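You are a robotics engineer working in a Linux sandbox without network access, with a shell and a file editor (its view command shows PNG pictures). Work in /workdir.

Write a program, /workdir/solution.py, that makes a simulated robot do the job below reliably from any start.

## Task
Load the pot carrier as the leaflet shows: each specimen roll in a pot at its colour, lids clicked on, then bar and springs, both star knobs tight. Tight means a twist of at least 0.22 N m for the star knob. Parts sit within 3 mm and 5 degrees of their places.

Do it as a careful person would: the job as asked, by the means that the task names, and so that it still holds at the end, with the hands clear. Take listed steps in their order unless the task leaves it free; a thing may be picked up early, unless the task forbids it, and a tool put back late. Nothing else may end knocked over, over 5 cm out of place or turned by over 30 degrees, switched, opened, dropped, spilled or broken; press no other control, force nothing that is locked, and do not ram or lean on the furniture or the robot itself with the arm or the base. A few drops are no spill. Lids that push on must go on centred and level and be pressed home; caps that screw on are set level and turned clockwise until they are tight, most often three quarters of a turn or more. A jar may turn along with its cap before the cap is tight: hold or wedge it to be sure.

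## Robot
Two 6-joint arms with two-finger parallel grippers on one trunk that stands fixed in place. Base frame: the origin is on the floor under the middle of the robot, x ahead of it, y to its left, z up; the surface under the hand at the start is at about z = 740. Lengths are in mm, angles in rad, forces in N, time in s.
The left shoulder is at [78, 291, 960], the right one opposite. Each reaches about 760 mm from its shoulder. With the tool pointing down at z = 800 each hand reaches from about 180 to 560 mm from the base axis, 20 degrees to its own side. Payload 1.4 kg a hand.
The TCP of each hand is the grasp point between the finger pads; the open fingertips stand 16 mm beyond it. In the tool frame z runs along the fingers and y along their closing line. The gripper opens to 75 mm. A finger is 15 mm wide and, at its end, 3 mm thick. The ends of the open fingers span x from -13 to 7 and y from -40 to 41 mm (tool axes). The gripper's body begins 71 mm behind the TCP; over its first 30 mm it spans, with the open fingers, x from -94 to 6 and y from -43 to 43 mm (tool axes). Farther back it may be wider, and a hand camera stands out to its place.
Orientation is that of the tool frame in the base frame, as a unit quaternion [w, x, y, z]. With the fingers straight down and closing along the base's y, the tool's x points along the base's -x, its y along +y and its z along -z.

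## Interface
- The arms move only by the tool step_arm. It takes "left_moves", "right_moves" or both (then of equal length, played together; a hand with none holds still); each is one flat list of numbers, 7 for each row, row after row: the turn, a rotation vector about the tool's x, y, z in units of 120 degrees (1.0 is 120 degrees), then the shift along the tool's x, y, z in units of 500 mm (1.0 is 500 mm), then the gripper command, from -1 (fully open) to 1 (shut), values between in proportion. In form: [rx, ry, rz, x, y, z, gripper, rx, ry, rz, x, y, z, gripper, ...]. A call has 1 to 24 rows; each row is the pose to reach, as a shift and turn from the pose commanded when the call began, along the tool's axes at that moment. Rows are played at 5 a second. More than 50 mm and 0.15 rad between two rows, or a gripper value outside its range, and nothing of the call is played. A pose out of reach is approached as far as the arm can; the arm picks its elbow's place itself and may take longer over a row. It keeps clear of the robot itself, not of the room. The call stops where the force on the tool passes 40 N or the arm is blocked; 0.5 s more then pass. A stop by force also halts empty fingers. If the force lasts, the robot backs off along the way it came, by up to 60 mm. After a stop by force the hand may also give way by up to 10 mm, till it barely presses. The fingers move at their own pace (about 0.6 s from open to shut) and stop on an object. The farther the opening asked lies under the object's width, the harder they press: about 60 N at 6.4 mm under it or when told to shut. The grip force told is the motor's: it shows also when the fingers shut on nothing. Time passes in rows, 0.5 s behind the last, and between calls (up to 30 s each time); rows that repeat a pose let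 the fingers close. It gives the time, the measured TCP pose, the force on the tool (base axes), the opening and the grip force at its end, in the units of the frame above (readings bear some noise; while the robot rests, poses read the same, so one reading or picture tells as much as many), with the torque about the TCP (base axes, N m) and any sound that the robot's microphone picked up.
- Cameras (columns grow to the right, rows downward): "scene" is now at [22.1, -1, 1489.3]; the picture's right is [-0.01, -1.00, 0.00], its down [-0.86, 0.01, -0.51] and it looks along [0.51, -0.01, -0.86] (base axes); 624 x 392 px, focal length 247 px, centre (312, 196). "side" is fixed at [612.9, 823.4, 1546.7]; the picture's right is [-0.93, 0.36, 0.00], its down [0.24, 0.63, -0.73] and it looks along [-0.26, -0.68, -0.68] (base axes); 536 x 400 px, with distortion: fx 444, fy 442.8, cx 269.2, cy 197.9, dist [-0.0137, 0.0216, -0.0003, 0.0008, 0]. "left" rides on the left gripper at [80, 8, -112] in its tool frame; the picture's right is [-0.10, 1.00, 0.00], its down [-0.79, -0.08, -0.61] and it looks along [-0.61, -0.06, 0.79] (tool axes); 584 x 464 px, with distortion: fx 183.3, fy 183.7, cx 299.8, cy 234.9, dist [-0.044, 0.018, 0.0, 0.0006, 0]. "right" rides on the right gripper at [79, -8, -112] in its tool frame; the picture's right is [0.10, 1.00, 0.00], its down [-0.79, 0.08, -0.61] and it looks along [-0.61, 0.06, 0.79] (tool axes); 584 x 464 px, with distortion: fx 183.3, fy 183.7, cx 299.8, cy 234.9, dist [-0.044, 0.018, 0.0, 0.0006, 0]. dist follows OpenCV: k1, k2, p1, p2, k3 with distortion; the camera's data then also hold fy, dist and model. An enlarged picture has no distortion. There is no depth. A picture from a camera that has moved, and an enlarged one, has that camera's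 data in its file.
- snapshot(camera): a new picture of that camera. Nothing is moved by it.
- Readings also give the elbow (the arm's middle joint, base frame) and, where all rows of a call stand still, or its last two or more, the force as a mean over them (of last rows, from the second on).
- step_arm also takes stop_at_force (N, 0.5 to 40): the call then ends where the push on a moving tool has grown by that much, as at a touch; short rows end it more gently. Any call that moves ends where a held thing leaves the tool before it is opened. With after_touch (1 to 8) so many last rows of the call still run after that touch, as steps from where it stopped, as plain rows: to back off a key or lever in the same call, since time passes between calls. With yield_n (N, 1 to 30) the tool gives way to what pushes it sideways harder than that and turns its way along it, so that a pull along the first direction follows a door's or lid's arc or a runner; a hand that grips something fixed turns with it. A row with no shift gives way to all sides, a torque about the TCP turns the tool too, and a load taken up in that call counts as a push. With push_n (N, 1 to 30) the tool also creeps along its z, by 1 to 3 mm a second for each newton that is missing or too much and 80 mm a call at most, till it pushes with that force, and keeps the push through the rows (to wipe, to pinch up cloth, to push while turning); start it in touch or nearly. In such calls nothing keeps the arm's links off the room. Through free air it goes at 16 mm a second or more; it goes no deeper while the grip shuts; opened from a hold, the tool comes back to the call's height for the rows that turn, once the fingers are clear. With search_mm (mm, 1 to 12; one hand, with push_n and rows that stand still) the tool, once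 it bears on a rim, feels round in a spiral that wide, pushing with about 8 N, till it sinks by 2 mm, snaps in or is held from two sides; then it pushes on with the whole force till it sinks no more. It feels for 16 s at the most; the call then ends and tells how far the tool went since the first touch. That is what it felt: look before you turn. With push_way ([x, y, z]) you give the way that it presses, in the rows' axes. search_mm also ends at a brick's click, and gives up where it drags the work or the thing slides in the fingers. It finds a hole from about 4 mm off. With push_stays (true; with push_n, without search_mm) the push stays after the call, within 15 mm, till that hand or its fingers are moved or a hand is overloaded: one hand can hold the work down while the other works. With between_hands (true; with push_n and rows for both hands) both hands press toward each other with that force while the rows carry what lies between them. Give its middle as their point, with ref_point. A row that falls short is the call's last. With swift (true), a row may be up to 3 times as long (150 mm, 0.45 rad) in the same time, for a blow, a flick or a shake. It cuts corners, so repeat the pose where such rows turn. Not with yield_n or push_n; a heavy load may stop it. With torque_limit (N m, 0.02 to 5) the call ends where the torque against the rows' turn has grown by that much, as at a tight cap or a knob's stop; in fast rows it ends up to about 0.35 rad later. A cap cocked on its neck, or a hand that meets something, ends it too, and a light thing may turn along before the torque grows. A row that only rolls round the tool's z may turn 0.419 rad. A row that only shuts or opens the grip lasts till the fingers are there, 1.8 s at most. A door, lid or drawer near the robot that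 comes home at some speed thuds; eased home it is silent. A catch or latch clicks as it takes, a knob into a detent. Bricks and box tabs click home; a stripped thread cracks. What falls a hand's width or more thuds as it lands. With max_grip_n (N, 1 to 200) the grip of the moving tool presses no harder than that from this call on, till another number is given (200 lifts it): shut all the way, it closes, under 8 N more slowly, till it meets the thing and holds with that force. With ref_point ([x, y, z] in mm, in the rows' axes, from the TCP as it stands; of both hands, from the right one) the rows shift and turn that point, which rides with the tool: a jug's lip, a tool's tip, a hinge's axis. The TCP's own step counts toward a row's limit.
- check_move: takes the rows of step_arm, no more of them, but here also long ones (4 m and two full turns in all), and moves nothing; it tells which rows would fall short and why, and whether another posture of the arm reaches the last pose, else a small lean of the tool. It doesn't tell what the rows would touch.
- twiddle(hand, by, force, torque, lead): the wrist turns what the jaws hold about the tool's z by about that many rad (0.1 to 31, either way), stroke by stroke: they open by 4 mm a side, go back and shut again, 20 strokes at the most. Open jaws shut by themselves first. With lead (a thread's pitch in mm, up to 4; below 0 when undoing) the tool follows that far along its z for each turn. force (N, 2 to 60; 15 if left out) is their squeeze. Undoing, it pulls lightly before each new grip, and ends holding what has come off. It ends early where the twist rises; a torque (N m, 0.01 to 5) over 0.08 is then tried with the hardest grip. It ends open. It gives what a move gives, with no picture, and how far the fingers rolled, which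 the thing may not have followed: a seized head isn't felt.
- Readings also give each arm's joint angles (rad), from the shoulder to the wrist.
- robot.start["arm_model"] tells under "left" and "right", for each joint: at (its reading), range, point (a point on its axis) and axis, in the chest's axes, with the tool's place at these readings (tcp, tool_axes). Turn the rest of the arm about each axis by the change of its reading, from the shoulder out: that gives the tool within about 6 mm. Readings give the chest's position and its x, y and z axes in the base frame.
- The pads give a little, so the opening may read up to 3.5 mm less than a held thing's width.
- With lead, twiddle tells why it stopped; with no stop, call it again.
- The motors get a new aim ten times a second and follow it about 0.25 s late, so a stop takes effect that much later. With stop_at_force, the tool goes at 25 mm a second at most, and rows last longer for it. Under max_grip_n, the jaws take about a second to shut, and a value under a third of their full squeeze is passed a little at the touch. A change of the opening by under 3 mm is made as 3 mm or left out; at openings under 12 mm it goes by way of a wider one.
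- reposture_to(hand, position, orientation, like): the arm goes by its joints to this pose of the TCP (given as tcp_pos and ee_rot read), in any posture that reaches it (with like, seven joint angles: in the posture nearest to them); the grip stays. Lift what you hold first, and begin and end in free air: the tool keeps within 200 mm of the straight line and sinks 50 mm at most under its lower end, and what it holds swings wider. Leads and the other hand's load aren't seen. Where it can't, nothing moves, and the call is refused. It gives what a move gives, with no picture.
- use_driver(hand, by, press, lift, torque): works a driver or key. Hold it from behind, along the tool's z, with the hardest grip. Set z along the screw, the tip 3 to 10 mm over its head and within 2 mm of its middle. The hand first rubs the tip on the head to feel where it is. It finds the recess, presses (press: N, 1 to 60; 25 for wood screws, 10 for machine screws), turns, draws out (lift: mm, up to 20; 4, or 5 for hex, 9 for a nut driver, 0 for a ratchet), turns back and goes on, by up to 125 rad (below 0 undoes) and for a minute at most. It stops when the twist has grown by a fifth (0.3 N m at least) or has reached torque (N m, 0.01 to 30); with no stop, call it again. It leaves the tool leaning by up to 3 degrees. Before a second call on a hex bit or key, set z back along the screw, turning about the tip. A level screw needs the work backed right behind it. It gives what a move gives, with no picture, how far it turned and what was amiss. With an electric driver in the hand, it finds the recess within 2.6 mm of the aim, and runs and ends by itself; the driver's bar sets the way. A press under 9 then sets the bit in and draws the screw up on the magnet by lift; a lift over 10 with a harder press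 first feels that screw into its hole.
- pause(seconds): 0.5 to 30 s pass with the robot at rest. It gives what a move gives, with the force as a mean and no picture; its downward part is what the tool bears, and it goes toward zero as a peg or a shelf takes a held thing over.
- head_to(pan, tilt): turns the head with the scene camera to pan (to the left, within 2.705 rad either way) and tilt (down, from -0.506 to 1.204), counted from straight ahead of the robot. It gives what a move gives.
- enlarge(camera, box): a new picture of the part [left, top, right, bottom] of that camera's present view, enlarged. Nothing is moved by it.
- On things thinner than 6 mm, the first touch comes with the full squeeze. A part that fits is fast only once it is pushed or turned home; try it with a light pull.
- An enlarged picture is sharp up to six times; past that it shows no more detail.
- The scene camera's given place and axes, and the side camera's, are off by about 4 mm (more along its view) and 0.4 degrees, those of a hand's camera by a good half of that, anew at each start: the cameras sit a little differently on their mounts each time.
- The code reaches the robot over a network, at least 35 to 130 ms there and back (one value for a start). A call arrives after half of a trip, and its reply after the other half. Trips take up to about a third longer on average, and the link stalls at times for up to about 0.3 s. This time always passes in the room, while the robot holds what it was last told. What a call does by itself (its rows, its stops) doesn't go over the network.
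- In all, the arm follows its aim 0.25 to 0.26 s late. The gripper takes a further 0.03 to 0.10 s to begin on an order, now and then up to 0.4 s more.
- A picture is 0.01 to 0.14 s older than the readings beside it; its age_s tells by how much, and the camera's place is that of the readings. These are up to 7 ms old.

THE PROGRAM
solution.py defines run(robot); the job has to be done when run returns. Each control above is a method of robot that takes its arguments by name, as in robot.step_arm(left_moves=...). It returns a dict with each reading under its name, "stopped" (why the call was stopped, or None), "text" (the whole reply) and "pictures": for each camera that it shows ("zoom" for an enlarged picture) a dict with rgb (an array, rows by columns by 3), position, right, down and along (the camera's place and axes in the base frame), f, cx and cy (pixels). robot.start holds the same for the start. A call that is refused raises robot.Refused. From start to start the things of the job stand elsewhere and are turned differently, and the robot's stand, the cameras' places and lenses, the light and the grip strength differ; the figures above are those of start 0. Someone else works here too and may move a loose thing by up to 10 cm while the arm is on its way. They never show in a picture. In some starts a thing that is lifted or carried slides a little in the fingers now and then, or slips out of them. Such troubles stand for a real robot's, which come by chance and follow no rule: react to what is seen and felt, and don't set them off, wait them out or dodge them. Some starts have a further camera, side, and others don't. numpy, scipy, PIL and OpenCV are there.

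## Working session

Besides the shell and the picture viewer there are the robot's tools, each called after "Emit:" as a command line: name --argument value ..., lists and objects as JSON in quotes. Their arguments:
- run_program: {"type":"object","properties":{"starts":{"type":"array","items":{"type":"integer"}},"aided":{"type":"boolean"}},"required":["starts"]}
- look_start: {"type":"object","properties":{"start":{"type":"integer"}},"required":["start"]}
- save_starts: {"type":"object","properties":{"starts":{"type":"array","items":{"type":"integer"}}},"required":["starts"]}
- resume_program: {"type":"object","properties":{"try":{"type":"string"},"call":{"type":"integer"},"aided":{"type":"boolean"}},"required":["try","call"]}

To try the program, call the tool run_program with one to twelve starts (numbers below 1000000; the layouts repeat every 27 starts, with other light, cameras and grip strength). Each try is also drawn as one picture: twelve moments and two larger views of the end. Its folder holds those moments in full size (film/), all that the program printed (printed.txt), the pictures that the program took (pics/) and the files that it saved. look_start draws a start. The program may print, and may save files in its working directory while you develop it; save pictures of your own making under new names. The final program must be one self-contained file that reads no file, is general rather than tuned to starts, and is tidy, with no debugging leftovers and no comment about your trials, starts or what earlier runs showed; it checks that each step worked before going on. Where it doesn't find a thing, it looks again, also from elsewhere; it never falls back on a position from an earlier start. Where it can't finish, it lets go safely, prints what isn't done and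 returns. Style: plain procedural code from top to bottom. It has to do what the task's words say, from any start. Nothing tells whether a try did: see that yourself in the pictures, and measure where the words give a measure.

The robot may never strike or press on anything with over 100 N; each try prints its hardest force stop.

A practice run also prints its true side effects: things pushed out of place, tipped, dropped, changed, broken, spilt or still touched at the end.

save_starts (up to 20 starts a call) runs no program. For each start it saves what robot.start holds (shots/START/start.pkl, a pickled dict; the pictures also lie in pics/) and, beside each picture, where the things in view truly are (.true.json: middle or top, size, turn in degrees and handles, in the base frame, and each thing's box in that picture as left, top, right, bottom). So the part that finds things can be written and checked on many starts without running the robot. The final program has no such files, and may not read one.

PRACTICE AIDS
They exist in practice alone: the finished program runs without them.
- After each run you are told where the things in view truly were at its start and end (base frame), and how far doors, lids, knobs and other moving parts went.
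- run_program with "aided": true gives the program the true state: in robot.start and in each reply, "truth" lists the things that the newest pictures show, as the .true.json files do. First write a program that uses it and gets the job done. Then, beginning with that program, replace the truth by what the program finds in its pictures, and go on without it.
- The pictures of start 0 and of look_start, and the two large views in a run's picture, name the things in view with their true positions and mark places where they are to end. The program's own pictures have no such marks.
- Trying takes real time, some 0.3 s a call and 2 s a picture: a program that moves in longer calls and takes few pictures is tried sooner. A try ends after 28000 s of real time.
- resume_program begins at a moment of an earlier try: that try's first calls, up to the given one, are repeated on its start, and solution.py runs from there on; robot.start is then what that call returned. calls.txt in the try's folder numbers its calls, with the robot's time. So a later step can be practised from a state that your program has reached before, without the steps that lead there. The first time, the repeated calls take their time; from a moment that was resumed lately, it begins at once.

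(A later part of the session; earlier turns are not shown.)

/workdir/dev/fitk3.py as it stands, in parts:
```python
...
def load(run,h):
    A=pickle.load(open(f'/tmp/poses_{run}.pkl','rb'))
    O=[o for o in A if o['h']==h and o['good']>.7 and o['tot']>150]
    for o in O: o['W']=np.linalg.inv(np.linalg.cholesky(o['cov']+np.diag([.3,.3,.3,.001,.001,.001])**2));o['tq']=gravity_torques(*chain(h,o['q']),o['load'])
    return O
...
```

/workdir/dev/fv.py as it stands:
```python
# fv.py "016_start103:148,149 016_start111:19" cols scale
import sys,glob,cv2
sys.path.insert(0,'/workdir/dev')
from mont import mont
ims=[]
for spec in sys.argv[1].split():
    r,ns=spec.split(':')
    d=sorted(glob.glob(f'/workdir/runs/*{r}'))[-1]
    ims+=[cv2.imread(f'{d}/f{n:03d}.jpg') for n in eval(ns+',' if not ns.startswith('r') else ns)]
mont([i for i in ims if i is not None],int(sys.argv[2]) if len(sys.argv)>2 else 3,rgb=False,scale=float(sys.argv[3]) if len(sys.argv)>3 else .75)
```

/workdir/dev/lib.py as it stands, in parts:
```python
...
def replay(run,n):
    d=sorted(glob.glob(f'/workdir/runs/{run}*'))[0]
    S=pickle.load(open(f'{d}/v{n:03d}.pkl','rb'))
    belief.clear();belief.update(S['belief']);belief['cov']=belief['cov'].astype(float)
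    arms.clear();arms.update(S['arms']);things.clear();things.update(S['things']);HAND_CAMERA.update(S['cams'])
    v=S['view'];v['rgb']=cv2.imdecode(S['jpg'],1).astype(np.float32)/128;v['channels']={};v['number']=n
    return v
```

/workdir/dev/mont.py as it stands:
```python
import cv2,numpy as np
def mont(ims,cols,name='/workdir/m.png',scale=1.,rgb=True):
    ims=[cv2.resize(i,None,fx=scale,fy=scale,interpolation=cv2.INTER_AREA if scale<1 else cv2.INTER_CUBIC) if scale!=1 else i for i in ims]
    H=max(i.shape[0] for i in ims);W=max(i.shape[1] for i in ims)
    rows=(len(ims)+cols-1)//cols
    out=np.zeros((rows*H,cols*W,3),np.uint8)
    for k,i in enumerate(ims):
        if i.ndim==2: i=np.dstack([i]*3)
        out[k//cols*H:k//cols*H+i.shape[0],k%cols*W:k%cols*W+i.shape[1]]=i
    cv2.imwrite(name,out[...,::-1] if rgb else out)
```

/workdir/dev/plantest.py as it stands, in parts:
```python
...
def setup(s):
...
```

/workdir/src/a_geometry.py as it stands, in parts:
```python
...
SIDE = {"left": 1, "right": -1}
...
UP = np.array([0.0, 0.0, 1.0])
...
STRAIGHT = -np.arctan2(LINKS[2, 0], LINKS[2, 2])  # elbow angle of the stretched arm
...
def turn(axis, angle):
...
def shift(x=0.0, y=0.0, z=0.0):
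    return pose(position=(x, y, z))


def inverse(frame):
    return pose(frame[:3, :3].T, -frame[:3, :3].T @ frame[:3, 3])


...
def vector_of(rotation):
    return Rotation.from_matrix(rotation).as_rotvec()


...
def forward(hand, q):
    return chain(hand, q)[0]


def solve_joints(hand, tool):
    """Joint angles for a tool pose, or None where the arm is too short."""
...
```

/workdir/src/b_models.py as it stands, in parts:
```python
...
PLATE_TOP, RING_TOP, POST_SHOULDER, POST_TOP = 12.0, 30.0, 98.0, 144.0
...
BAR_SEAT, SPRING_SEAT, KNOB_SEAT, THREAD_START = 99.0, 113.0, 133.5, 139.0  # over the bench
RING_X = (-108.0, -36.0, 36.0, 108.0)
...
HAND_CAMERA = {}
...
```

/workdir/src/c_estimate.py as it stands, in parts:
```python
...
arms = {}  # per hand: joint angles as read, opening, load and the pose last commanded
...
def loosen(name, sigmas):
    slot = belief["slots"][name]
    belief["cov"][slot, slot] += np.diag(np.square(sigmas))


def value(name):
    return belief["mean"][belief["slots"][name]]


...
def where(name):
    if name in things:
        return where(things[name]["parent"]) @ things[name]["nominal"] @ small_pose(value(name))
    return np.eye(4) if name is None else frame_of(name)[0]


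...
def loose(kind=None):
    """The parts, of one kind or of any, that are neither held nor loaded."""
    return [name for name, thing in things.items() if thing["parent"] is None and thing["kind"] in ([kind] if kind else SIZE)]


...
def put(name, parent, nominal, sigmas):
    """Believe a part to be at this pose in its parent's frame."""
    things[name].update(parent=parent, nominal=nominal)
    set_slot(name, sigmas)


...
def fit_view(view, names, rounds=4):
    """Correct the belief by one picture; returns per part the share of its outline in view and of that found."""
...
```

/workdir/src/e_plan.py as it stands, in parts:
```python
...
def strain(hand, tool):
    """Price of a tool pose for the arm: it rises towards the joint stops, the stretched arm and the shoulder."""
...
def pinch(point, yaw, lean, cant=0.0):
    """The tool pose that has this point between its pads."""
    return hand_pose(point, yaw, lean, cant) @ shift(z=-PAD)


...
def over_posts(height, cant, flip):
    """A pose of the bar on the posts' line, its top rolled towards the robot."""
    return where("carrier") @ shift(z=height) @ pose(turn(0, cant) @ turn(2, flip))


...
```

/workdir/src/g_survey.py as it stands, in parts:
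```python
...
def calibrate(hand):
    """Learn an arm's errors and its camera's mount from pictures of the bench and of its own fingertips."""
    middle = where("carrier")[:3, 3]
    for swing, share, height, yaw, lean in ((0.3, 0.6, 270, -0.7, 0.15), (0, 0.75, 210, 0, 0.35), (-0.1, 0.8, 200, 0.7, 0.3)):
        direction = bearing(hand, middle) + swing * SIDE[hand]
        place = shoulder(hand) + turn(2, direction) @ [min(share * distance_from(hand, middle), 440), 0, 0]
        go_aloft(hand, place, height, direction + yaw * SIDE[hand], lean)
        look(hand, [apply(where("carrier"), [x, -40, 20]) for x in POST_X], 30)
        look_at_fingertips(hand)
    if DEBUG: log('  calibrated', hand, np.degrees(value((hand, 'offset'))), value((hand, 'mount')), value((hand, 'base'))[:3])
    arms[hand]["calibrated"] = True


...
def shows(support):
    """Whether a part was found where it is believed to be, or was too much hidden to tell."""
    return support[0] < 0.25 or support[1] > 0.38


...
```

```bash
cd /workdir && sed -n 60,159p src/a_geometry.py; cat src/b_models.py | sed -n 1,136p
```

```text
def unit(vector):
    return vector / (np.linalg.norm(vector, axis=-1, keepdims=True) + 1e-12)


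def rotation_of(vector):
    return cv2.Rodrigues(np.array(vector, float))[0]


def vector_of(rotation):
    return Rotation.from_matrix(rotation).as_rotvec()


def small_pose(values):
    return pose(rotation_of(values[3:]), values[:3])


def wrap(angle):
    return (angle + np.pi) % (2 * np.pi) - np.pi


def poses_between(first, second, step, angle=0.12):
    """Poses on the straight way from first to second, at most step mm and this angle apart."""
    twist, way = vector_of(first[:3, :3].T @ second[:3, :3]), second[:3, 3] - first[:3, 3]
    count = max(1, int(np.ceil(max(np.linalg.norm(way) / step, np.linalg.norm(twist) / angle))))
    return [pose(second[:3, :3] @ rotation_of(-left * twist), second[:3, 3] - left * way) for left in np.arange(count)[::-1] / count]


def shoulder(hand):
    return np.array([60.0, 300.0 * SIDE[hand], 960.0])


def distance_from(hand, point):
    """How far a place is from the upright axis of an arm."""
    return np.linalg.norm(point[:2] - shoulder(hand)[:2])


def nearer_hand(point):
    return min(SIDE, key=lambda hand: distance_from(hand, point))


def bearing(hand, point):
    """Direction in which the arm has to swing to point at a place."""
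    return np.arctan2(point[1] - shoulder(hand)[1], point[0] - shoulder(hand)[0])


def chain(hand, q):
    """Tool pose, and a point on and the direction of each joint's axis."""
    point, rotation, points, axes = shoulder(hand), np.eye(3), [], []
    for angle, axis, link in zip(q, JOINT_AXES, LINKS):
        points.append(point)
        axes.append(rotation[:, axis])
        rotation = rotation @ turn(axis, angle)
        point = point + rotation @ link
    return pose(rotation @ POINT_DOWN, point), np.array(points), np.array(axes)


def forward(hand, q):
    return chain(hand, q)[0]


def solve_joints(hand, tool):
    """Joint angles for a tool pose, or None where the arm is too short."""
    rotation = tool[:3, :3] @ POINT_DOWN
    wrist = tool[:3, 3] - rotation @ LINKS[5] - shoulder(hand)
    yaw = np.arctan2(wrist[1], wrist[0])
    local = turn(2, -yaw) @ rotation
    pitch = np.arctan2(local[0, 2], local[2, 2])
    reach = turn(2, -yaw) @ wrist - turn(1, pitch) @ LINKS[3] - LINKS[0]
    upper, lower = LINKS[1, 2], np.hypot(LINKS[2, 0], LINKS[2, 2])
    cosine = (reach @ reach - upper**2 - lower**2) / (2 * upper * lower)
    if abs(cosine) > 1:
        return None
    bend = np.arccos(cosine)
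    lift = np.arctan2(reach[0], reach[2]) - np.arctan2(lower * np.sin(bend), upper + lower * np.cos(bend))
    elbow = bend + STRAIGHT
    swing = -np.arcsin(np.clip(local[1, 2], -1, 1))
    return np.array([yaw, lift, elbow, pitch - lift - elbow, swing, np.arctan2(local[1, 0], local[1, 1])])


def joint_room(q):
    """Angle left before the nearest joint stop; negative beyond it."""
    return -1.0 if q is None else float(np.min(np.minimum(q - JOINT_LOW, JOINT_HIGH - q)))


def hand_pose(position, yaw, lean=0.0, cant=0.0):
    """Tool pointing down, leaning about its closing line towards yaw, canted about the line it faces along."""
    return pose(turn(2, yaw) @ turn(0, cant) @ turn(1, -lean) @ POINT_DOWN, position)


def gravity_torques(tool, points, axes, load):
    """Torque (N m) that the links' weight and a load (kg) put on each joint."""
    centres = np.array([(points[1] + points[2]) / 2, (points[2] + points[3]) / 2, points[3], points[4],
                        apply(tool, [-34, 0, -96]), tool[:3, 3]])
    masses = np.array([1.2, 1.0, 0.35, 0.35, 0.75, load])
    carried = masses * (np.array([1, 2, 3, 4, 5, 5]) >= np.arange(6)[:, None])
    lever = carried @ centres - carried.sum(1)[:, None] * points
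    return 9.81e-3 * (axes[:, 1] * lever[:, 0] - axes[:, 0] * lever[:, 1])


# ----------------------------------------------------------------------------
# Shapes of the parts and of the gripper
# ----------------------------------------------------------------------------

COLOURS = ("red", "yellow", "green", "blue")
PLATE_TOP, RING_TOP, POST_SHOULDER, POST_TOP = 12.0, 30.0, 98.0, 144.0
ROLL_SEAT, LID_SEAT = 4.0, 71.0  # over the pot's foot
BAR_SEAT, SPRING_SEAT, KNOB_SEAT, THREAD_START = 99.0, 113.0, 133.5, 139.0  # over the bench
RING_X = (-108.0, -36.0, 36.0, 108.0)
POST_X = (-165.0, 165.0)
LABEL_Y = -42.0
SIZE = {  # radius, height
    "pot": (23.0, 80.0), "roll": (15.4, 63.0), "lid": (27.0, 16.0),
    "spring": (8.6, 20.0), "knob": (17.5, 25.0), "bar": (14.0, 14.0),
}
TILTS = {  # degrees from upright at which a part can come to rest
    "pot": (0, 90, 180), "roll": (0, 90), "lid": (0, 90, 180), "spring": (0, 90), "knob": (0, 60, 90, 180), "bar": (0,),
}
HAND_CAMERA = {}


def circle(radius, z, x=0.0, y=0.0, count=48):
    angles = np.arange(count) * 2 * np.pi / count
    return np.c_[x + radius * np.cos(angles), y + radius * np.sin(angles), np.full(count, float(z))]


def lathe(profile, x=0.0, y=0.0):
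    return np.vstack([circle(radius, z, x, y) for radius, z in profile])


def block(*axes):
    return np.array(list(itertools.product(*axes)), float)


def shape(points, channel, sign=1, error=0.15, covers=()):
    """A convex outline; sign tells if the channel is higher inside (1), or may be higher on either side (0)."""
    return {"points": points, "channel": channel, "sign": sign, "error": error, "covers": covers,
            "flat": np.ptp(points[:, 2]) == 0}


def shapes_of(kind, colours):
    """The outlines by which a part is seen, in its own frame; the first is the one that it is searched by."""
    if kind == "carrier":
        labels = [block((x - 20, x + 20), (LABEL_Y - 7, LABEL_Y + 7), [PLATE_TOP + 0.1]) for x in RING_X]
        post = [(4, POST_SHOULDER), (4, POST_TOP - 1.3), (2.7, POST_TOP)]
        return ([shape(label, colour) for label, colour in zip(labels, colours)]
                + [shape(circle(4.35, 14, x, y), "dark", 1, 0.3) for x in (-172, 172) for y in (-41, 28)]
                + [shape(circle(radius, 29.7, x), "dark", 0, 0.3) for x in RING_X for radius in (25.2, 28.8)]
                + [shape(lathe(post, x), "dark", 0, 0.2) for x in POST_X])
    if kind == "fingertips":
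        tip = np.array([[5.4, 37.45, 16], [6.1, 40.2, 15.9], [-7.1, 37.65, 16.8], [-31.3, 38.5, -10], [1.3, 47.3, 0]])
        return [shape(tip * [1, side, 1], "dark") for side in (-1, 1)]
    if kind == "bar":
        return ([shape(block((-182, 182), (-14, 14), (0, 14)), "red")]
                + [shape(circle(5, 14, x), "dark") for x in POST_X])
    if kind == "pot":
        return [shape(circle(20.2, 79.3), "dark"), shape(lathe([(22.3, 0), (22.9, 0.7), (22.9, 79.3), (22.3, 80)]), "dark", 0, 0.3)]
    if kind == "lid":
        return [shape(lathe([(27, 0.7), (27, 14.6), (25.8, 16)]), "teal")]
    if kind == "roll":
        return [shape(lathe([(15.6, 0), (15.6, 63)]), "pale " + colours[0], 1, 0.6)]
    if kind == "spring":
        return [shape(lathe([(8.6, 1.6), (8.6, 18.4)]), "yellow", 1, 0.3)]
    return [shape(lathe([(15.6, 12.3), (16.8, 13.8), (16.8, 23.7), (15.7, 25)]), "dark", 1, 0.8),
            shape(lathe([(10.05, 0), (10.05, 12)]), "dark", covers=solids_of(kind)[1:])]


def solids_of(kind):
    """Upright cylinders (x, y, radius, bottom, top) and boxes (low corner, high corner) that fill a part."""
    if kind == "carrier":
        return ([(x, 0, 29, PLATE_TOP, RING_TOP) for x in RING_X]
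                + [(x, 0, 7, PLATE_TOP, POST_SHOULDER) for x in POST_X]
                + [(x, 0, 4, POST_SHOULDER, POST_TOP) for x in POST_X] + [((-185, -55, 0), (185, 38, PLATE_TOP))])
    if kind == "fingertips":
        return []
    if kind == "bar":
        return [((-182, -14, 0), (182, 14, 14))]
    if kind == "knob":
        return [(0, 0, 10, 0, 12), (0, 0, 18, 12, 25)]
    return [(0, 0, SIZE[kind][0], 0, SIZE[kind][1])]


def corners_of(solid, swell=0.0):
    """Points that span a solid, swollen to all sides."""
    if len(solid) == 2:
        return block(*[(low - swell, high + swell) for low, high in zip(*solid)])
    x, y, radius, bottom, top = solid
    return lathe([(radius + swell, bottom - swell), (radius + swell, top + swell)], x, y)


def solid_distance(solid, points):
    """Signed distance of points from a solid, all in the solid's frame."""
    if len(solid) == 2:
        beyond = np.maximum(solid[0] - points, points - solid[1])
    else:
        x, y, radius, bottom, top = solid
        beyond = np.stack([np.hypot(points[..., 0] - x, points[..., 1] - y) - radius,
                           np.maximum(bottom - points[..., 2], points[..., 2] - top)], -1)
    return np.sqrt(np.square(np.maximum(beyond, 0)).sum(-1)) + np.minimum(beyond.max(-1), 0)


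def on_bench(place, yaw=0.0):
    return pose(turn(2, yaw), [place[0], place[1], TABLE])


def resting(kind, place, yaw=0.0, tilt=0):
    """The pose of a part on the bench with its middle over a place, its top tilted by so many degrees towards yaw."""
    frame = pose(turn(2, yaw) @ turn(1, np.radians(tilt))) @ shift(z=-SIZE[kind][1] / 2)
    lowest = min(apply(frame, corners_of(solid))[:, 2].min() for solid in solids_of(kind))
    return shift(place[0], place[1], TABLE - lowest) @ frame


def at_rest(kind, frame):
    """The pose on the bench that a part takes when it is let go in this one."""
    tilt = min(TILTS[kind], key=lambda tilt: abs(np.cos(np.radians(tilt)) - frame[2, 2]))
    heading = frame[:2, 2 if tilt % 180 else 0]
    return resting(kind, apply(frame, [0, 0, SIZE[kind][1] / 2]), np.arctan2(heading[1], heading[0]), tilt)


PLATFORM = block(range(-210, 151, 30), range(-420, 421, 30), (830, 850))  # the plate that the arms stand on

# Sections of a finger: tool z, least and greatest tool x, thickness.
FINGER = np.array([[16, -7, 6, 3], [0, -22, 6, 9], [-10, -31, 7, 14], [-30, -47, 7, 21],
                   [-42, -62, 7, 23], [-50, -94, 7, 24], [-66, -94, 7, 24]], float)


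def gripper_pieces(opening):
    """Convex pieces of the fingers and the gripper's body, in the tool frame."""
    pieces = [block((-94, 6), (-44, 44), (-86, -60)), lathe([(30, -80), (30, -200)], -44)]
    for side in (-1, 1):
        sections = [block((low, high), (side * opening / 2, side * (opening / 2 + thick)), [z])
                    for z, low, high, thick in FINGER]
        pieces += [np.vstack(pair) for pair in zip(sections, sections[1:])]
    return pieces
```

```bash
cd /workdir && grep -m1 -A60 "bar plan" runs/026_start59/log.txt | grep -v settle | cut -c1-330 | head -48; cat > dev/t5.py <<'EOF'
from plantest import *
for s in (5,18):
    F=setup(s)
    for x in RING_X:
        n=[k for k in loose('pot')][0]; put(n,'carrier',shift(x,0,12),np.zeros(6))
        n=[k for k in loose('lid')][0]; put(n,'carrier',shift(x,0,83),np.zeros(6))
    print('layout',s,F[:2,3])
    for hand,flip in itertools.product(SIDE,(0,np.pi)):
        out=[]
        for lean in (-36,-28,-16,0,16,32,44,52,60):
            row=[]
            for h in (POST_TOP+4,POST_TOP-14,BAR_SEAT):
                ok=[c for c in range(0,25) if np.isfinite(strain(hand,over_posts(h,np.radians(c),flip)@pinch(10*UP,0,np.radians(lean))))]
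                row.append(str(ok[0]) if ok else '-')
            out.append(f"{lean}:"+'/'.join(row))
        print(hand,round(flip),' '.join(out))
EOF
cd dev && python3 t5.py
```

```text
bar plan 7.84 ('right', array([  0., -28.,   6.]))
   way 0.45 [[560.0, -132.0, 873.0], [560.0, -132.0, 892.0], [412.0, -88.0, 894.0], [412.0, -88.0, 858.0]]
   look 271 {'bar': (0.84, 1.0)}
   head 273 {}
   look 275 {'bar': (0.69, 1.0)}
   look 277 {'bar': (0.46, 0.98)}
   call 811 t 1216.5 right 6 {'max_grip_n': 60} F [-0.3, -1.0, 0.0] M [0.01, 0.04, 0.11] w 27.7 56.5 None []
   low way [33, 33, 58, 81, 105, 122, 143, 165, 177, 177]
   look 279 {'bar': (0.4, 1.0)}
   in hand 0.5 True [ 0.   -0.07  0.01] [0.03 0.55 0.2 ]
   head 281 {'bar': (0.45, 1.0)}
   head 283 {'bar': (0.25, 1.0)}
   look 285 {'carrier': (0.8, 0.0), 'bar': (0.41, 1.0), 'lid 2': (0.38, 0.0), 'lid 3': (0.39, 0.0), 'spring 1': (1.0, 0.12), 'knob 1': (0.33, 0.0), 'knob 2': (0.56, 0.2)}
   in hand 0.5 True [ 0.01 -0.28 -0.45] [ 0.19 -0.06 -0.03]
   head 287 {'bar': (0.45, 0.02)}
   head 289 {'bar': (0.23, 0.0)}
   call 832 t 1234.5 right 2 {} F [-3.9, -1.8, -2.7] M [0.27, -0.02, 0.05] w 27.7 56.3 stopped in row 2 (right hand): the force on the tool passed its limit at 40 N (the readings are from after the stop); the commanded pose is now the measured one []
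MISHAP the right arm has met something 1234.5 {'call': 543, 'pic': 289}
   low way [176, 174, 151, 129, 116, 103, 81, 57, 38, 36]
   look 291 {'bar': (0.41, 1.0)}
   in hand 0.5 True [-0.   -0.27 -0.48] [ 0.18 -0.22  0.01]
   head 293 {}
   head 295 {}
   look 297 {'bar': (0.68, 1.0)}
   way 0.43 [[414.0, -84.0, 796.0], [414.0, -84.0, 853.0], [-54.0, -495.0, 1019.0], [-54.0, -495.0, 1019.0]]
bar plan 7.95 ('right', array([  0., -28.,   7.]))
   way 0.43 [[-52.0, -492.0, 1010.0], [-52.0, -492.0, 1010.0], [416.0, -85.0, 858.0], [416.0, -85.0, 858.0]]
   look 306 {'bar': (0.85, 1.0)}
   head 308 {}
   look 310 {'bar': (0.71, 1.0)}
   look 312 {'bar': (0.45, 1.0)}
   call 881 t 1298.4 right 6 {'max_grip_n': 60} F [0.4, -1.0, 0.8] M [-0.03, 0.07, 0.1] w 27.7 55.9 None []
   low way [34, 34, 58, 83, 109, 128, 150, 168, 179, 179]
   look 314 {'carrier': (0.85, 0.0), 'bar': (0.4, 1.0), 'lid 2': (0.4, 0.0), 'lid 3': (0.45, 0.0), 'spring 1': (1.0, 0.0), 'knob 1': (0.76, 0.0), 'knob 2': (0.41, 0.0)}
   in hand 0.5 True [ 0.   -0.15 -0.11] [0.06 0.46 0.2 ]
   head 316 {'bar': (0.45, 0.0)}
   head 318 {'bar': (0.21, 0.0)}
   look 320 {'bar': (0.41, 1.0), 'lid 3': (0.33, 0.5)}
   in hand 0.5 True [ 0.   -0.15 -0.13] [0.06 0.86 0.19]
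   head 322 {'bar': (0.45, 1.0)}
   head 324 {'bar': (0.26, 1.0)}
   look 326 {'bar': (0.41, 1.0), 'lid 2': (0.36, 0.43), 'lid 3': (0.37, 0.12)}
   in hand 0.5 True [ 0.09 -0.25 -0.98] [0.16 0.21 0.01]
   head 328 {'bar': (0.45, 1.0)}
   head 330 {'bar': (0.26, 1.0)}
   look 332 {'bar': (0.41, 1.0), 'lid 2': (0.34, 0.25), 'lid 3': (0.37, 0.08), 'knob 1': (0.41, 0.57)}
   in hand 0.5 True [-0.03 -0.27 -1.15] [ 0.23  0.1  -0.04]
   head 334 {'bar': (0.45, 1.0)}
layout 5 [598.96 -50.03]
left 0 -36:-/-/- -28:-/-/- -16:-/-/- 0:-/-/- 16:-/-/- 32:23/22/20 44:17/15/13 52:12/11/9 60:7/6/4
left 3 -36:13/12/10 -28:16/15/13 -16:-/-/- 0:-/-/- 16:-/-/- 32:-/-/- 44:-/-/- 52:-/-/- 60:-/-/-
right 0 -36:7/6/4 -28:9/8/6 -16:13/11/9 0:18/17/15 16:-/-/- 32:-/-/- 44:-/-/- 52:-/-/- 60:-/-/-
right 3 -36:-/-/- -28:-/-/- -16:-/-/- 0:-/-/- 16:20/19/16 32:14/12/10 44:9/8/6 52:6/5/3 60:3/2/0
layout 18 [599.2  -99.81]
left 0 -36:-/-/- -28:-/-/- -16:-/-/- 0:-/-/- 16:-/-/- 32:-/-/- 44:23/22/20 52:18/17/15 60:13/12/10
left 3 -36:-/-/- -28:-/-/- -16:-/-/- 0:-/-/- 16:-/-/- 32:-/-/- 44:-/-/- 52:-/-/- 60:-/-/-
right 0 -36:6/5/3 -28:7/6/4 -16:10/9/7 0:14/13/11 16:20/19/17 32:-/-/- 44:-/-/- 52:-/-/- 60:-/-/-
right 3 -36:-/-/- -28:-/-/- -16:-/-/- 0:22/21/19 16:16/14/12 32:11/9/7 44:8/6/4 52:6/4/3 60:4/3/1
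```

```bash
cd /workdir && awk '$1>=812 && $1<=836 {print $1,$2,$4,"aim",$6,$7,$8,$9,$10,$11,"read",$12,$13,$14,$15,$16,$17,"goal",$19,$20,$21,"sag",$25,$26,$27,$(NF-1),$NF}' runs/026_start59/joints.txt; python3 dev/fv.py "026_start59:278,279,284,285,287,314" 3 0.7
```

```text
812 1218.0 5 aim 18.35 39.263 20.387 -75.527 28.344 -109.547 read 18.368 40.715 21.219 -74.96 25.751 -109.992 goal 40.509 21.078 -74.208 sag -0.002 -0.003 -0.12 follow pick
813 1223.7 24 aim 14.409 50.473 -38.346 -32.779 27.594 -106.444 read 14.592 52.132 -38.662 -30.799 25.089 -106.379 goal 60.536 -53.637 -24.364 sag -0.06 -0.043 0.09 follow bring_over
814 1225.2 5 aim 14.338 59.16 -54.692 -25.794 27.516 -105.838 read 14.493 59.381 -52.297 -25.623 25.085 -106.108 goal 60.536 -53.637 -24.364 sag -0.06 -0.043 0.09 follow bring_over
821 1228.0 5 aim 14.256 65.911 -65.356 -21.867 27.298 -106.137 read 14.464 65.306 -61.94 -22.752 25.037 -106.193 goal 66.995 -63.93 -20.766 sag 0.264 -0.418 0.443 follow settle
822 1229.2 3 aim 14.23 66.425 -65.856 -21.258 27.273 -106.207 read 14.253 66.915 -63.132 -21.312 25.185 -106.273 goal 67.035 -63.873 -20.724 sag 0.736 -0.975 0.999 follow settle
823 1230.2 2 aim 14.329 66.467 -66.059 -21.071 27.207 -106.21 read 14.271 66.791 -63.18 -21.211 25.214 -106.171 goal 67.043 -63.869 -20.704 sag 0.77 -1.183 1.164 follow settle
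830 1232.2 2 aim 14.468 66.426 -66.129 -20.917 27.05 -106.288 read 14.375 65.017 -61.868 -22.547 25.43 -106.392 goal 67.031 -63.874 -20.69 sag 0.841 -1.375 1.306 follow settle
831 1233.4 3 aim 14.588 67.097 -66.812 -20.375 26.896 -106.23 read 14.351 66.07 -61.147 -21.273 25.78 -106.08 goal 67.039 -63.868 -20.67 sag 1.404 -1.937 1.826 follow settle
832 1234.5 2 aim 14.707 67.372 -67.572 -20.193 26.644 -106.332 read 14.128 66.278 -59.185 -21.583 26.794 -105.919 goal 67.042 -63.866 -20.658 sag 1.676 -2.699 1.994 follow settle
833 1235.5 2 aim 14.238 64.791 -60.027 -22.967 29.218 -106.033 read 14.242 66.395 -61.335 -21.153 26.679 -106.032 goal 66.278 -59.185 -21.583 sag 0.0 0.0 0.0 lift_off run
834 1236.7 3 aim 14.231 67.021 -68.495 -18.219 29.11 -106.16 read 14.387 65.927 -63.573 -18.72 26.171 -106.233 goal 68.35 -67.511 -16.83 sag 0.0 0.0 0.0 follow lift_off
835 1242.3 24 aim 17.935 43.476 10.147 -70.179 28.45 -109.421 read 18.094 43.641 10.578 -69.717 25.488 -109.193 goal 39.751 20.875 -73.464 sag 0.678 -1.103 0.529 follow bring_over
836 1244.0 6 aim 18.029 39.182 19.286 -74.37 28.453 -109.749 read 17.934 39.941 19.866 -74.248 25.413 -109.554 goal 39.751 20.875 -73.464 sag 0.678 -1.103 0.529 follow bring_over
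```

View /workdir/m.png

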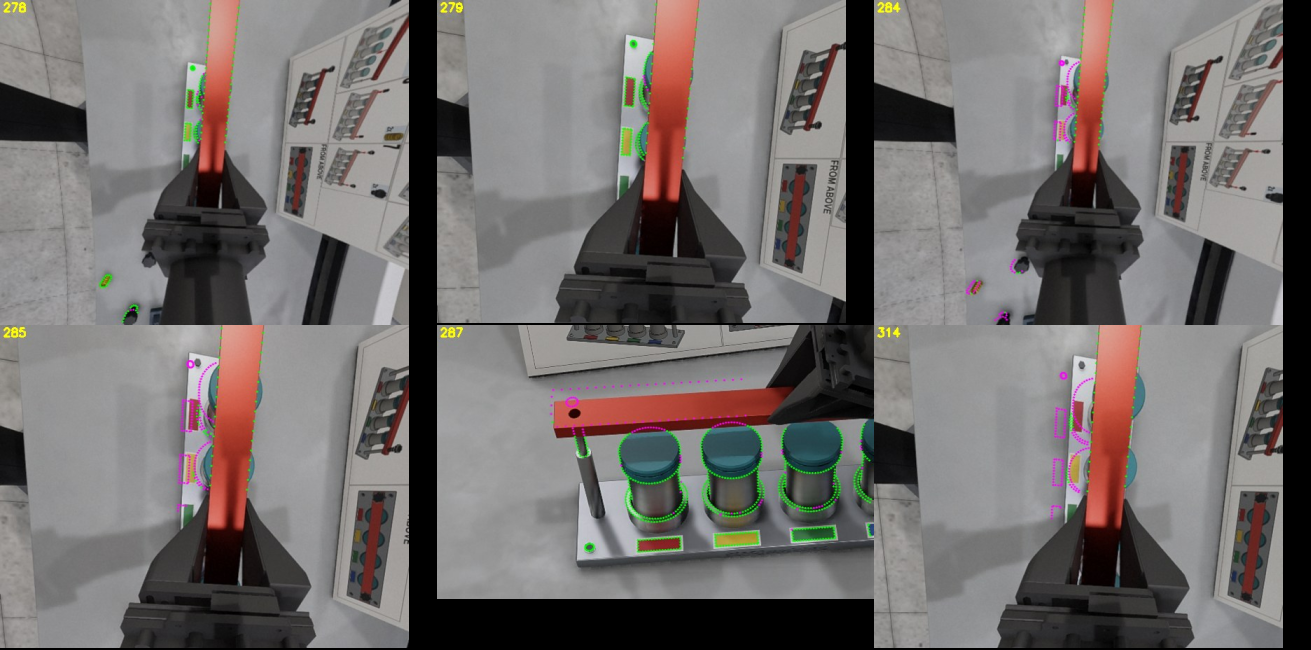

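```bash
cd /workdir && sed -n 1,175p src/c_estimate.py; grep -n "def replay" -A16 dev/lib.py
```

```text
# ----------------------------------------------------------------------------
# What is known: one Kalman filter over the arms' errors, the cameras' mounts
# and the pose of every part
# ----------------------------------------------------------------------------

FLEX = np.radians([0, 0.05, 0.025, 0.45, 1.15, 0])  # rad per N m of gravity torque
BACKLASH = np.radians([0.11, 0, 0, 0, 0, 0])  # gravity takes it up in the other joints
PLAY = np.radians([0.06, 0.045, 0.045, 0.08, 0.1, 0.07])  # what is left unexplained in each joint
BASE_PITCH = np.radians(-0.8)
MID_REACH = np.radians([0, 46, -35, -11, 0, 0])
ON_TABLE = np.array([1, 1, 0, 0, 0, 0.0])

belief = {}  # mean, covariance and the named slots in them
arms = {}  # per hand: joint angles as read, opening, load and the pose last commanded
things = {}  # per part: kind, the frame it hangs on, its nominal pose there, its shapes


def start_belief():
    """At first only this is known: a hand may be turned by degrees, but at mid reach its TCP reads nearly true."""
    belief.update(mean=np.zeros(0), cov=np.zeros((0, 0)), slots={})
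    things.clear()
    set_slot("scene", [3, 3, 6, 0.007, 0.007, 0.007])
    for hand in SIDE:
        set_slot((hand, "base"), [30, 30, 30, 0.003, 0.007, 0.003])
        set_slot((hand, "offset"), np.radians([0.5, 0.5, 0.4, 3, 2.2, 1.6]))
        set_slot((hand, "flex"), np.radians([0, 0.015, 0.025, 0.12, 0.35, 0]))
        set_slot((hand, "play"), PLAY)
        set_slot((hand, "mount"), [2, 2.5, 3.5, 0.003, 0.003, 0.003])
        value((hand, "base"))[4] = BASE_PITCH
        tool, rate = tool_frame(hand, MID_REACH)
        rows = twist_rows(np.tile(tool[:3, 3], (3, 1)), np.eye(3)) @ rate / 3.0
        correct((belief["mean"], belief["cov"]), rows.T @ rows, rows.T @ (forward(hand, MID_REACH) - tool)[:3, 3] / 3.0)


def set_slot(name, sigmas):
    """Start six values afresh at zero, with these spreads and tied to nothing."""
    if name not in belief["slots"]:
        size = len(belief["mean"])
        belief["slots"][name] = slice(size, size + 6)
        belief["mean"] = np.pad(belief["mean"], (0, 6))
        belief["cov"] = np.pad(belief["cov"], (0, 6))
    slot = belief["slots"][name]
    belief["mean"][slot] = belief["cov"][slot] = belief["cov"][:, slot] = 0
    belief["cov"][slot, slot] = np.diag(np.square(sigmas))


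def loosen(name, sigmas):
    slot = belief["slots"][name]
    belief["cov"][slot, slot] += np.diag(np.square(sigmas))


def value(name):
    return belief["mean"][belief["slots"][name]]


def joint_errors(hand, q):
    """True minus read joint angles, and the gravity torques behind the flex."""
    torques = gravity_torques(*chain(hand, q), arms[hand]["load"])
    return value((hand, "offset")) + (FLEX + value((hand, "flex"))) * torques, torques


def attach(parent, parent_rate, nominal, name):
    """A frame that hangs on another by the six values of a slot, and its twist per unit of the belief."""
    frame = parent @ nominal @ small_pose(value(name))
    axes, rate = frame[:3, :3], parent_rate.copy()
    slot = belief["slots"][name]
    rate[:3, slot] += np.hstack([(parent @ nominal)[:3, :3], np.cross(frame[:3, 3], axes.T).T])
    rate[3:, slot.start + 3:slot.stop] += axes
    return frame, rate


def base_error(hand):
    return shift(*shoulder(hand)) @ small_pose(value((hand, "base"))) @ shift(*-shoulder(hand))


def tool_pose(hand, q):
    """Where the tool truly is when the joints truly stand at q."""
    return base_error(hand) @ forward(hand, q)


def joints_for(hand, tool):
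    """The true joint angles for a true tool pose, or None where the arm is too short."""
    return solve_joints(hand, inverse(base_error(hand)) @ tool)


def tool_frame(hand, q):
    """Believed pose of a tool at these readings, and its twist per unit of the belief."""
    errors, torques = joint_errors(hand, q)
    tool, points, axes = chain(hand, q + errors + value((hand, "play")))
    base, rate = attach(*frame_of(None), shift(*shoulder(hand)), (hand, "base"))
    points, axes = apply(base, points - shoulder(hand)), axes @ base[:3, :3].T
    screws = np.hstack([np.cross(points, axes), axes]).T
    rate[:, belief["slots"][hand, "offset"]] = rate[:, belief["slots"][hand, "play"]] = screws
    rate[:, belief["slots"][hand, "flex"]] = screws * torques
    return base_error(hand) @ tool, rate


def frame_of(name):
    """Believed pose of the base (None), a tool or a part, and its twist per unit of the belief."""
    if name is None:
        return np.eye(4), np.zeros((6, len(belief["mean"])))
    if name in SIDE:
        return tool_frame(name, arms[name]["q"])
    return attach(*frame_of(things[name]["parent"]), things[name]["nominal"], name)


def where(name):
    if name in things:
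        return where(things[name]["parent"]) @ things[name]["nominal"] @ small_pose(value(name))
    return np.eye(4) if name is None else frame_of(name)[0]


def middle_of(name):
    return apply(where(name), [0, 0, SIZE[things[name]["kind"]][1] / 2])


def tilt_of(name):
    """How far (degrees) a part's axis is from upright."""
    return np.degrees(np.arccos(np.clip(where(name)[2, 2], -1, 1)))


def is_raised(name):
    """Whether a part is off the bench's top."""
    return min(apply(where(name), corners_of(solid))[:, 2].min() for solid in things[name]["solids"]) > TABLE + 2


def lies_flat(name):
    """Whether a part rests on the bench with one of its ends."""
    return abs(where(name)[2, 2]) > 0.95 and not is_raised(name)


def loose(kind=None):
    """The parts, of one kind or of any, that are neither held nor loaded."""
    return [name for name, thing in things.items() if thing["parent"] is None and thing["kind"] in ([kind] if kind else SIZE)]


def camera_frame(view):
    """Believed pose of a picture's camera and its twist; a kept picture, with no camera named, has a fixed pose."""
    if view["camera"] in SIDE:
        return attach(*frame_of(view["camera"]), HAND_CAMERA[view["camera"]], (view["camera"], "mount"))
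    if view["camera"] == "scene":
        return attach(*frame_of(None), view["pose"], "scene")
    return view["pose"], frame_of(None)[1]


def put(name, parent, nominal, sigmas):
    """Believe a part to be at this pose in its parent's frame."""
    things[name].update(parent=parent, nominal=nominal)
    set_slot(name, sigmas)


def add_thing(name, kind, frame, colours=()):
    things[name] = {"kind": kind, "colours": colours, "shapes": shapes_of(kind, colours), "solids": solids_of(kind)}
    put(name, None, frame, np.zeros(6))


def unsettle(name, spread):
    """Allow that a loose part has slid and turned; one that lies on something else may also have tilted."""
    frame, slot, raised = where(name), belief["slots"][name], is_raised(name)
    sigmas = spread * np.array([1, 1, raised, raised / 30, raised / 30, 1 / 150 if frame[2, 2] > 0.9 else 1 / 35])
    root = np.kron(np.eye(2), frame[:3, :3].T) * sigmas
    belief["cov"][slot, slot] += root @ root.T


def note_joints(hand, read):
    """Take in new motor angles; the links follow after their backlash, and what was learnt about their play fades."""
    q = np.clip(arms[hand]["q"], read - BACKLASH, read + BACKLASH)
    travel, slot = np.abs(q - arms[hand]["q"]), belief["slots"][hand, "play"]
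    kept = np.exp(-travel / 0.15)
    belief["mean"][slot] *= kept
    belief["cov"][slot] *= kept[:, None]
    belief["cov"][:, slot] *= kept
    loosen((hand, "play"), np.sqrt((1 - kept**2) * PLAY**2 + np.minimum(travel / 2, 0.4 * PLAY) ** 2 * kept**2))
    arms[hand].update(q=q, read=read)

44:def replay(run,n):
45-    d=sorted(glob.glob(f'/workdir/runs/{run}*'))[0]
46-    S=pickle.load(open(f'{d}/v{n:03d}.pkl','rb'))
47-    belief.clear();belief.update(S['belief']);belief['cov']=belief['cov'].astype(float)
48-    arms.clear();arms.update(S['arms']);things.clear();things.update(S['things']);HAND_CAMERA.update(S['cams'])
49-    v=S['view'];v['rgb']=cv2.imdecode(S['jpg'],1).astype(np.float32)/128;v['channels']={};v['number']=n
50-    return v
```

```bash
cd /workdir/dev && cat > t6.py <<'EOF'
from lib import *
run=sys.argv[1];h=sys.argv[2]
for n in eval(sys.argv[3]):
    v=replay(run,n)
    T=v['pose']@inverse(HAND_CAMERA[h]) if v['camera']==h else None
    q=None if T is None else solve_joints(h,T)
    print(n,v['camera'],'read',np.degrees(arms[h]['read']).round(2),'tcp',forward(h,arms[h]['read'])[:3,3].round(1),'| pic',T is not None and T[:3,3].round(1),q is not None and np.degrees(q)[1:4].round(2),'believed',where(h)[:3,3].round(1))
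EOF
python3 t6.py 026_start59 right "[278,279,280,284,285,286,313,314,315,319,320]"; grep -c . ../runs/026_start59/calls.txt; sed -n '836,856p' ../runs/026_start59/calls.txt | cut -c1-150
```

```text
278 right read [  14.6    59.8   -53.17  -25.19   25.05 -106.12] tcp [589.9 -49.7 931.9] | pic [589.9 -49.7 931.9] [ 59.8  -53.17 -25.19] believed [589.6 -57.3 922.8]
279 right read [  14.6    59.81  -53.18  -25.18   25.05 -106.12] tcp [589.8 -49.7 931.9] | pic [589.8 -49.7 931.9] [ 59.81 -53.18 -25.18] believed [587.5 -55.4 921.8]
280 scene read [  14.6    59.81  -53.18  -25.18   25.05 -106.12] tcp [589.8 -49.7 931.9] | pic False False believed [587.4 -55.5 921.8]
284 right read [  14.39   67.21  -64.11  -20.86   25.08 -106.25] tcp [600.6 -49.  915.8] | pic [600.6 -49.  915.8] [ 67.21 -64.11 -20.86] believed [598.7 -54.9 906.4]
285 right read [  14.39   67.21  -64.11  -20.86   25.08 -106.25] tcp [600.6 -49.  915.8] | pic [600.6 -49.  915.8] [ 67.21 -64.11 -20.86] believed [598.6 -55.  906.4]
286 scene read [  14.39   67.21  -64.11  -20.86   25.08 -106.25] tcp [600.6 -49.  915.8] | pic False False believed [598.6 -55.  906.4]
313 right read [  14.83   63.01  -61.34  -21.95   24.61 -106.45] tcp [598.5 -46.1 942.2] | pic [598.2 -45.  941.5] [ 63.67 -62.57 -21.2 ] believed [597.3 -52.3 932.3]
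314 right read [  14.83   63.01  -61.34  -21.95   24.61 -106.45] tcp [598.5 -46.1 942.2] | pic [598.1 -45.4 942.2] [ 63.61 -62.64 -21.05] believed [597.3 -52.3 932.3]
315 scene read [  14.83   63.01  -61.34  -21.95   24.61 -106.45] tcp [598.5 -46.1 942.2] | pic False False believed [597.3 -52.3 932.4]
319 right read [  14.82   63.68  -57.28  -24.83   24.24 -106.52] tcp [597.8 -47.3 915.7] | pic [597.8 -47.3 915.7] [ 63.68 -57.28 -24.83] believed [596.8 -54.6 906.3]
320 right read [  14.82   63.69  -57.29  -24.82   24.24 -106.52] tcp [597.8 -47.3 915.7] | pic [597.8 -47.3 915.7] [ 63.69 -57.29 -24.82] believed [594.2 -53.6 903.8]
1868
836 1242.3 s step_arm
837 1244.0 s step_arm
838 1244.1 s snapshot
839 1244.3 s enlarge
840 1244.5 s snapshot
841 1244.6 s enlarge
842 1244.9 s snapshot
843 1245.0 s enlarge
844 1246.5 s step_arm
845 1247.7 s step_arm
846 1248.7 s step_arm
847 1250.0 s step_arm
848 1251.0 s step_arm
849 1252.0 s step_arm
850 1253.4 s step_arm
851 1255.8 s step_arm
852 1255.8 s snapshot
853 1256.1 s enlarge
854 1261.8 s step_arm
855 1267.2 s step_arm
856 1270.4 s step_arm
```

```bash
cd /workdir && sed -n 175,454p src/c_estimate.py | grep -n "^def \|^    \"\"\"" | cut -c1-170 | head -60; grep -n "def fit_view" -A62 src/c_estimate.py
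```

```text
3:def correct(prior, information, pull):
4:    """Set the belief to the prior corrected by a measurement, linearised at the present mean."""
18:def make_view(camera, picture):
19:    """A picture with its lens, scaled so that the grey bench reads 1 in each colour."""
36:def channel(view, name):
37:    """How strongly each pixel shows a colour, darkness or any pattern; about 0 on the bench."""
61:def to_pixels(view, local):
62:    """Pixels of points given in the camera's frame."""
73:def sample_at(image, pixels):
78:def in_picture(view, pixels, margin=3):
82:def outline(view, camera, points):
83:    """Samples along the outline of convex points: their places, pixels, outward normals and pixel gradients."""
106:def ray_hits(solid, origin, targets, swell):
107:    """Whether the stretches from origin to each target pass through a solid (all in the solid's frame)."""
124:def paint(mask, view, local):
125:    """Fill the outline of convex points, given in the camera's frame."""
131:def robot_mask(view):
132:    """Pixels in which the robot's own hands, arms or platform may hide the bench."""
153:def visible_outlines(view, names):
154:    """The outlines of these parts as they should appear, without the samples that something hides."""
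184:def twist_rows(places, gradients):
188:def blur_of(view, line):
189:    """Half the width (px) over which an edge of this outline is judged."""
193:def contrast(view, line, moves):
194:    """How well an outline, moved by each of these pixel offsets, parts its colour from the surroundings."""
201:def best_move(view, line, spread):
202:    """The pixel offset at which an outline fits best, within a covariance, and its score."""
213:def align_roughly(view, names):
214:    """Find whole outlines one by one, each narrowing the search for the next."""
230:def find_edges(view, line, reach):
231:    """Offset along each normal to the best edge within reach (px), and that edge's strength."""
249:def fit_view(view, names, rounds=4):
250:    """Correct the belief by one picture; returns per part the share of its outline in view and of that found."""
423:def fit_view(view, names, rounds=4):
424-    """Correct the belief by one picture; returns per part the share of its outline in view and of that found."""
425-    prior = belief["mean"].copy(), belief["cov"].copy()
426-    align_roughly(view, names)
427-    for number in range(rounds):
428-        lines = visible_outlines(view, names)
429-        information, pull = np.zeros_like(belief["cov"]), np.zeros_like(belief["mean"])
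430-        for line in lines:
431-            rows = twist_rows(line["places"], np.einsum("nij,nj->ni", line["slopes"], line["normals"]))
432-            noise = np.hypot(0.3, line["shape"]["error"] * view["focal"][0] / line["depth"])
433-            spread = np.sqrt(np.einsum("ni,ij,nj->n", rows, line["rate"] @ belief["cov"] @ line["rate"].T, rows) + 1e-9)
434-            slack = np.minimum(np.hypot(spread, noise) + 1.0 * 0.4**number, 12)
435-            line["offset"], strength = find_edges(view, line, 3 * slack + 0.5)
436-            faint = 0.12 if line["shape"]["sign"] else 0.05
437-            line["good"] = (strength > faint) & (np.abs(line["offset"]) < 2.5 * noise + 0.7)
438-            weights = (strength > faint) / (1 + (line["offset"] / (1.5 * slack)) ** 2) ** 2 / noise**2 * 6 / line["total"]
439-            line["weights"] = weights = weights * ((strength > faint).mean() > 0.35) * (line["shape"]["sign"] != 0 or number > 0)
440-            size_weight = (line["depth"].mean() / view["focal"][0] / SIZE_ERROR) ** 2
441-            rows_apart = rows - weights @ rows / (weights.sum() + size_weight)
442-            information += line["rate"].T @ (rows_apart.T * weights @ rows) @ line["rate"]
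443-            pull += line["rate"].T @ (rows_apart.T @ (weights * line["offset"]))
444-        correct(prior, information, pull)
445-    view["lines"] = lines
446-    support = {}
447-    for name in names:
448-        own = [line for line in lines if line["thing"] == name]
449-        own = [line for line in own if line["shape"]["sign"]] if name == "carrier" else own[:1]
450-        seen = sum(len(line["good"]) for line in own)
451-        support[name] = (seen / max(sum(line["total"] for line in own), 1), sum(line["good"].sum() for line in own) / max(seen, 1))
452-    return support
453-
454-
```

```bash
cd /workdir/dev && cat > t7.py <<'EOF'
from lib import *
run=sys.argv[1];h=sys.argv[2]
for n in eval(sys.argv[3]):
    best=None
    for d in (-8,-6,-4,-2,0,2,4,6,8):
        v=replay(run,n);T0=where(h).copy()
        value((h,'play'))[3]+=np.radians(d);loosen((h,'play'),np.radians([.3,.7,1,1,.7,.7]))
        s=fit_view(v,list(things));s=fit_view(v,list(things))
        sc=sum(a*b for a,b in s.values())
        if best is None or sc>best[0]: best=sc,d,np.degrees(value((h,'play'))).round(2),(where(h)-T0)[:3,3].round(1),np.degrees(vector_of(where(h)[:3,:3]@T0[:3,:3].T)).round(2),s['carrier']
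    print(n,'bend',np.degrees(arms[h]['read'][2]-STRAIGHT).round(1),*best)
EOF
python3 t7.py 026_start59 right "[278,284,313,314,319,325,331]"
```

```text
278 bend 23.1 3.2339869281045748 0 [-0.04 -0.06  0.59 -0.15  0.59  0.21] [-2.1  1.3 -1.4] [0.44 0.42 0.35] (1.0, np.float64(1.0))
284 bend 12.1 3.2483421168203774 0 [0.17 0.28 1.26 0.3  0.43 0.08] [-4.9  0.5 -8.4] [-0.1   1.72  0.13] (1.0, np.float64(0.9444444444444444))
313 bend 14.9 3.380672105672106 0 [-0.12  1.22  3.02  1.14  0.25  0.12] [-12.6  -3.2 -28.3] [-1.07  5.23  0.09] (1.0, np.float64(1.0))
314 bend 14.9 1.8337872653662126 0 [ 0.02  0.72  2.38  1.45 -0.17  0.03] [-11.7  -2.5 -21.4] [-1.26  4.38  0.05] (1.0, np.float64(1.0))
319 bend 19.0 3.7578088578088575 -4 [ 0.   -0.88  2.4  -1.02  0.3   0.15] [-3.5  0.7 -2.9] [0.2  0.52 0.26] (1.0, np.float64(1.0))
325 bend 16.9 3.799613784907902 -2 [ 0.09 -0.43  1.77 -0.5   0.22  0.13] [-2.2  0.4 -2.8] [-0.07  0.36  0.11] (1.0, np.float64(1.0))
331 bend 15.3 3.7856584420051913 -6 [ 0.05 -0.91  2.88 -1.05  0.32  0.17] [-1.8 -0.3 -2.2] [0.03 0.15 0.04] (1.0, np.float64(1.0))
```

```bash
cd /workdir/dev && cat > t8.py <<'EOF'
from lib import *
out=[]
for d in sorted(glob.glob('/workdir/runs/026_start*'))[int(sys.argv[1])::2]:
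    run=os.path.basename(d)
    fs=sorted(glob.glob(d+'/v*.pkl'))
    last=None
    for f in fs:
        n=int(os.path.basename(f)[1:-4])
        S=pickle.load(open(f,'rb'));h=S['view']['camera']
        if h not in SIDE or S['view']['size'][0]!=584 or abs(S['view']['focal'][0]-183)>12 or 'calibrated' not in S['arms'][h]: continue
        bend=np.degrees(S['arms'][h]['read'][2]-STRAIGHT)
        if bend>34: continue
        v=replay(run,n);value((h,'play'))[:]=0;T0=where(h).copy()
        loosen((h,'play'),np.radians([.15,.5,1.5,.5,.3,.3]))
        s=fit_view(v,list(things));s=fit_view(v,list(things))
        if s['carrier'][0]<.3 or s['carrier'][1]<.6: continue
        u=turn(2,-arms[h]['read'][0])
        out.append([int(run.split('start')[1]),n,SIDE[h],bend,arms[h]['load'],*(u@(where(h)-T0)[:3,3]),*np.degrees(u@vector_of(where(h)[:3,:3]@T0[:3,:3].T)),*np.degrees(arms[h]['read'])])
np.save(f'/tmp/bend{sys.argv[1]}.npy',out)
EOF
(OMP_NUM_THREADS=1 timeout 570 python3 t8.py 0 & OMP_NUM_THREADS=1 timeout 570 python3 t8.py 1; wait); python3 - <<'EOF'
import numpy as np
np.set_printoptions(precision=1,suppress=True,linewidth=200)
A=np.vstack([np.load(f'/tmp/bend{i}.npy') for i in (0,1)])
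for lo,hi in ((0,12),(12,15),(15,18),(18,21),(21,24),(24,27),(27,30),(30,34)):
    B=A[(A[:,3]>=lo)&(A[:,3]<hi)]
    if len(B): print(lo,hi,len(B),'dr',np.percentile(B[:,5],[0,50,100]),'dz',np.percentile(B[:,7],[0,10,50,90,100]),'pitch',np.percentile(B[:,9],[0,50,100]))
print(A[(np.abs(A[:,7])>3)|(np.abs(A[:,5])>3)][:,[0,1,2,3,4,5,7,9,12,13,14]][:60])
EOF
```

```text
0 12 3 dr [ 0.1  0.6 10.4] dz [-0.2 -0.1  0.2 17.9 22.3] pitch [-3.8 -0.1  0. ]
12 15 10 dr [-13.5   0.2   0.7] dz [-27.9 -10.5  -0.    0.4   0.8] pitch [-0.1  0.   5.1]
15 18 14 dr [-3.6 -0.3  0.9] dz [-4.9 -4.8 -0.1  0.5  0.8] pitch [-0.2  0.1  1. ]
18 21 22 dr [-2.6  0.2  0.9] dz [-3.3 -0.8 -0.1  0.5  0.8] pitch [-0.2 -0.   0.6]
21 24 57 dr [-5.  -0.1  0.7] dz [-1.6 -0.4  0.2  0.6  1.3] pitch [-0.2 -0.   0.8]
24 27 43 dr [-2.8  0.   3.1] dz [-1.2 -0.7  0.3  0.8  7.3] pitch [-1.5 -0.1  0.2]
27 30 31 dr [-1.2 -0.1  0.7] dz [-1.6 -0.8 -0.   0.9  1.3] pitch [-0.1  0.   0.2]
30 34 113 dr [-1.7 -0.   1. ] dz [-1.4 -0.6  0.   0.4  0.9] pitch [-0.2  0.   0.2]
[[113.  324.   -1.   23.2   0.   -5.   -0.7   0.8  79.5 -53.1 -59.5]
 [ 57.  330.   -1.    8.    0.   10.4  22.3  -3.8  68.  -68.2 -30.5]
 [ 59.  284.   -1.   12.1   0.4  -5.5  -8.6   1.8  67.2 -64.1 -20.9]
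 [ 59.  313.   -1.   14.9   0.4 -13.5 -27.9   5.1  63.  -61.3 -22. ]
 [ 59.  319.   -1.   19.    0.4  -2.6  -3.3   0.6  63.7 -57.3 -24.8]
 [ 59.  325.   -1.   16.9   0.4  -3.2  -4.6   0.8  64.3 -59.4 -23.9]
 [ 59.  331.   -1.   15.3   0.4  -3.6  -4.8   1.   64.9 -61.  -22.9]
 [ 59.  337.   -1.   15.5   0.4  -3.2  -4.9   0.9  64.8 -60.7 -22.6]
 [ 59.  343.   -1.   15.9   0.4  -3.1  -3.9   0.8  64.9 -60.4 -23.4]
 [ 59.  487.   -1.   15.4   0.   -2.4  -4.    0.6  55.  -60.9 -12.5]
 [ 59.  491.   -1.   25.7   0.    3.1   7.3  -1.5  52.3 -50.5 -20.4]]
```

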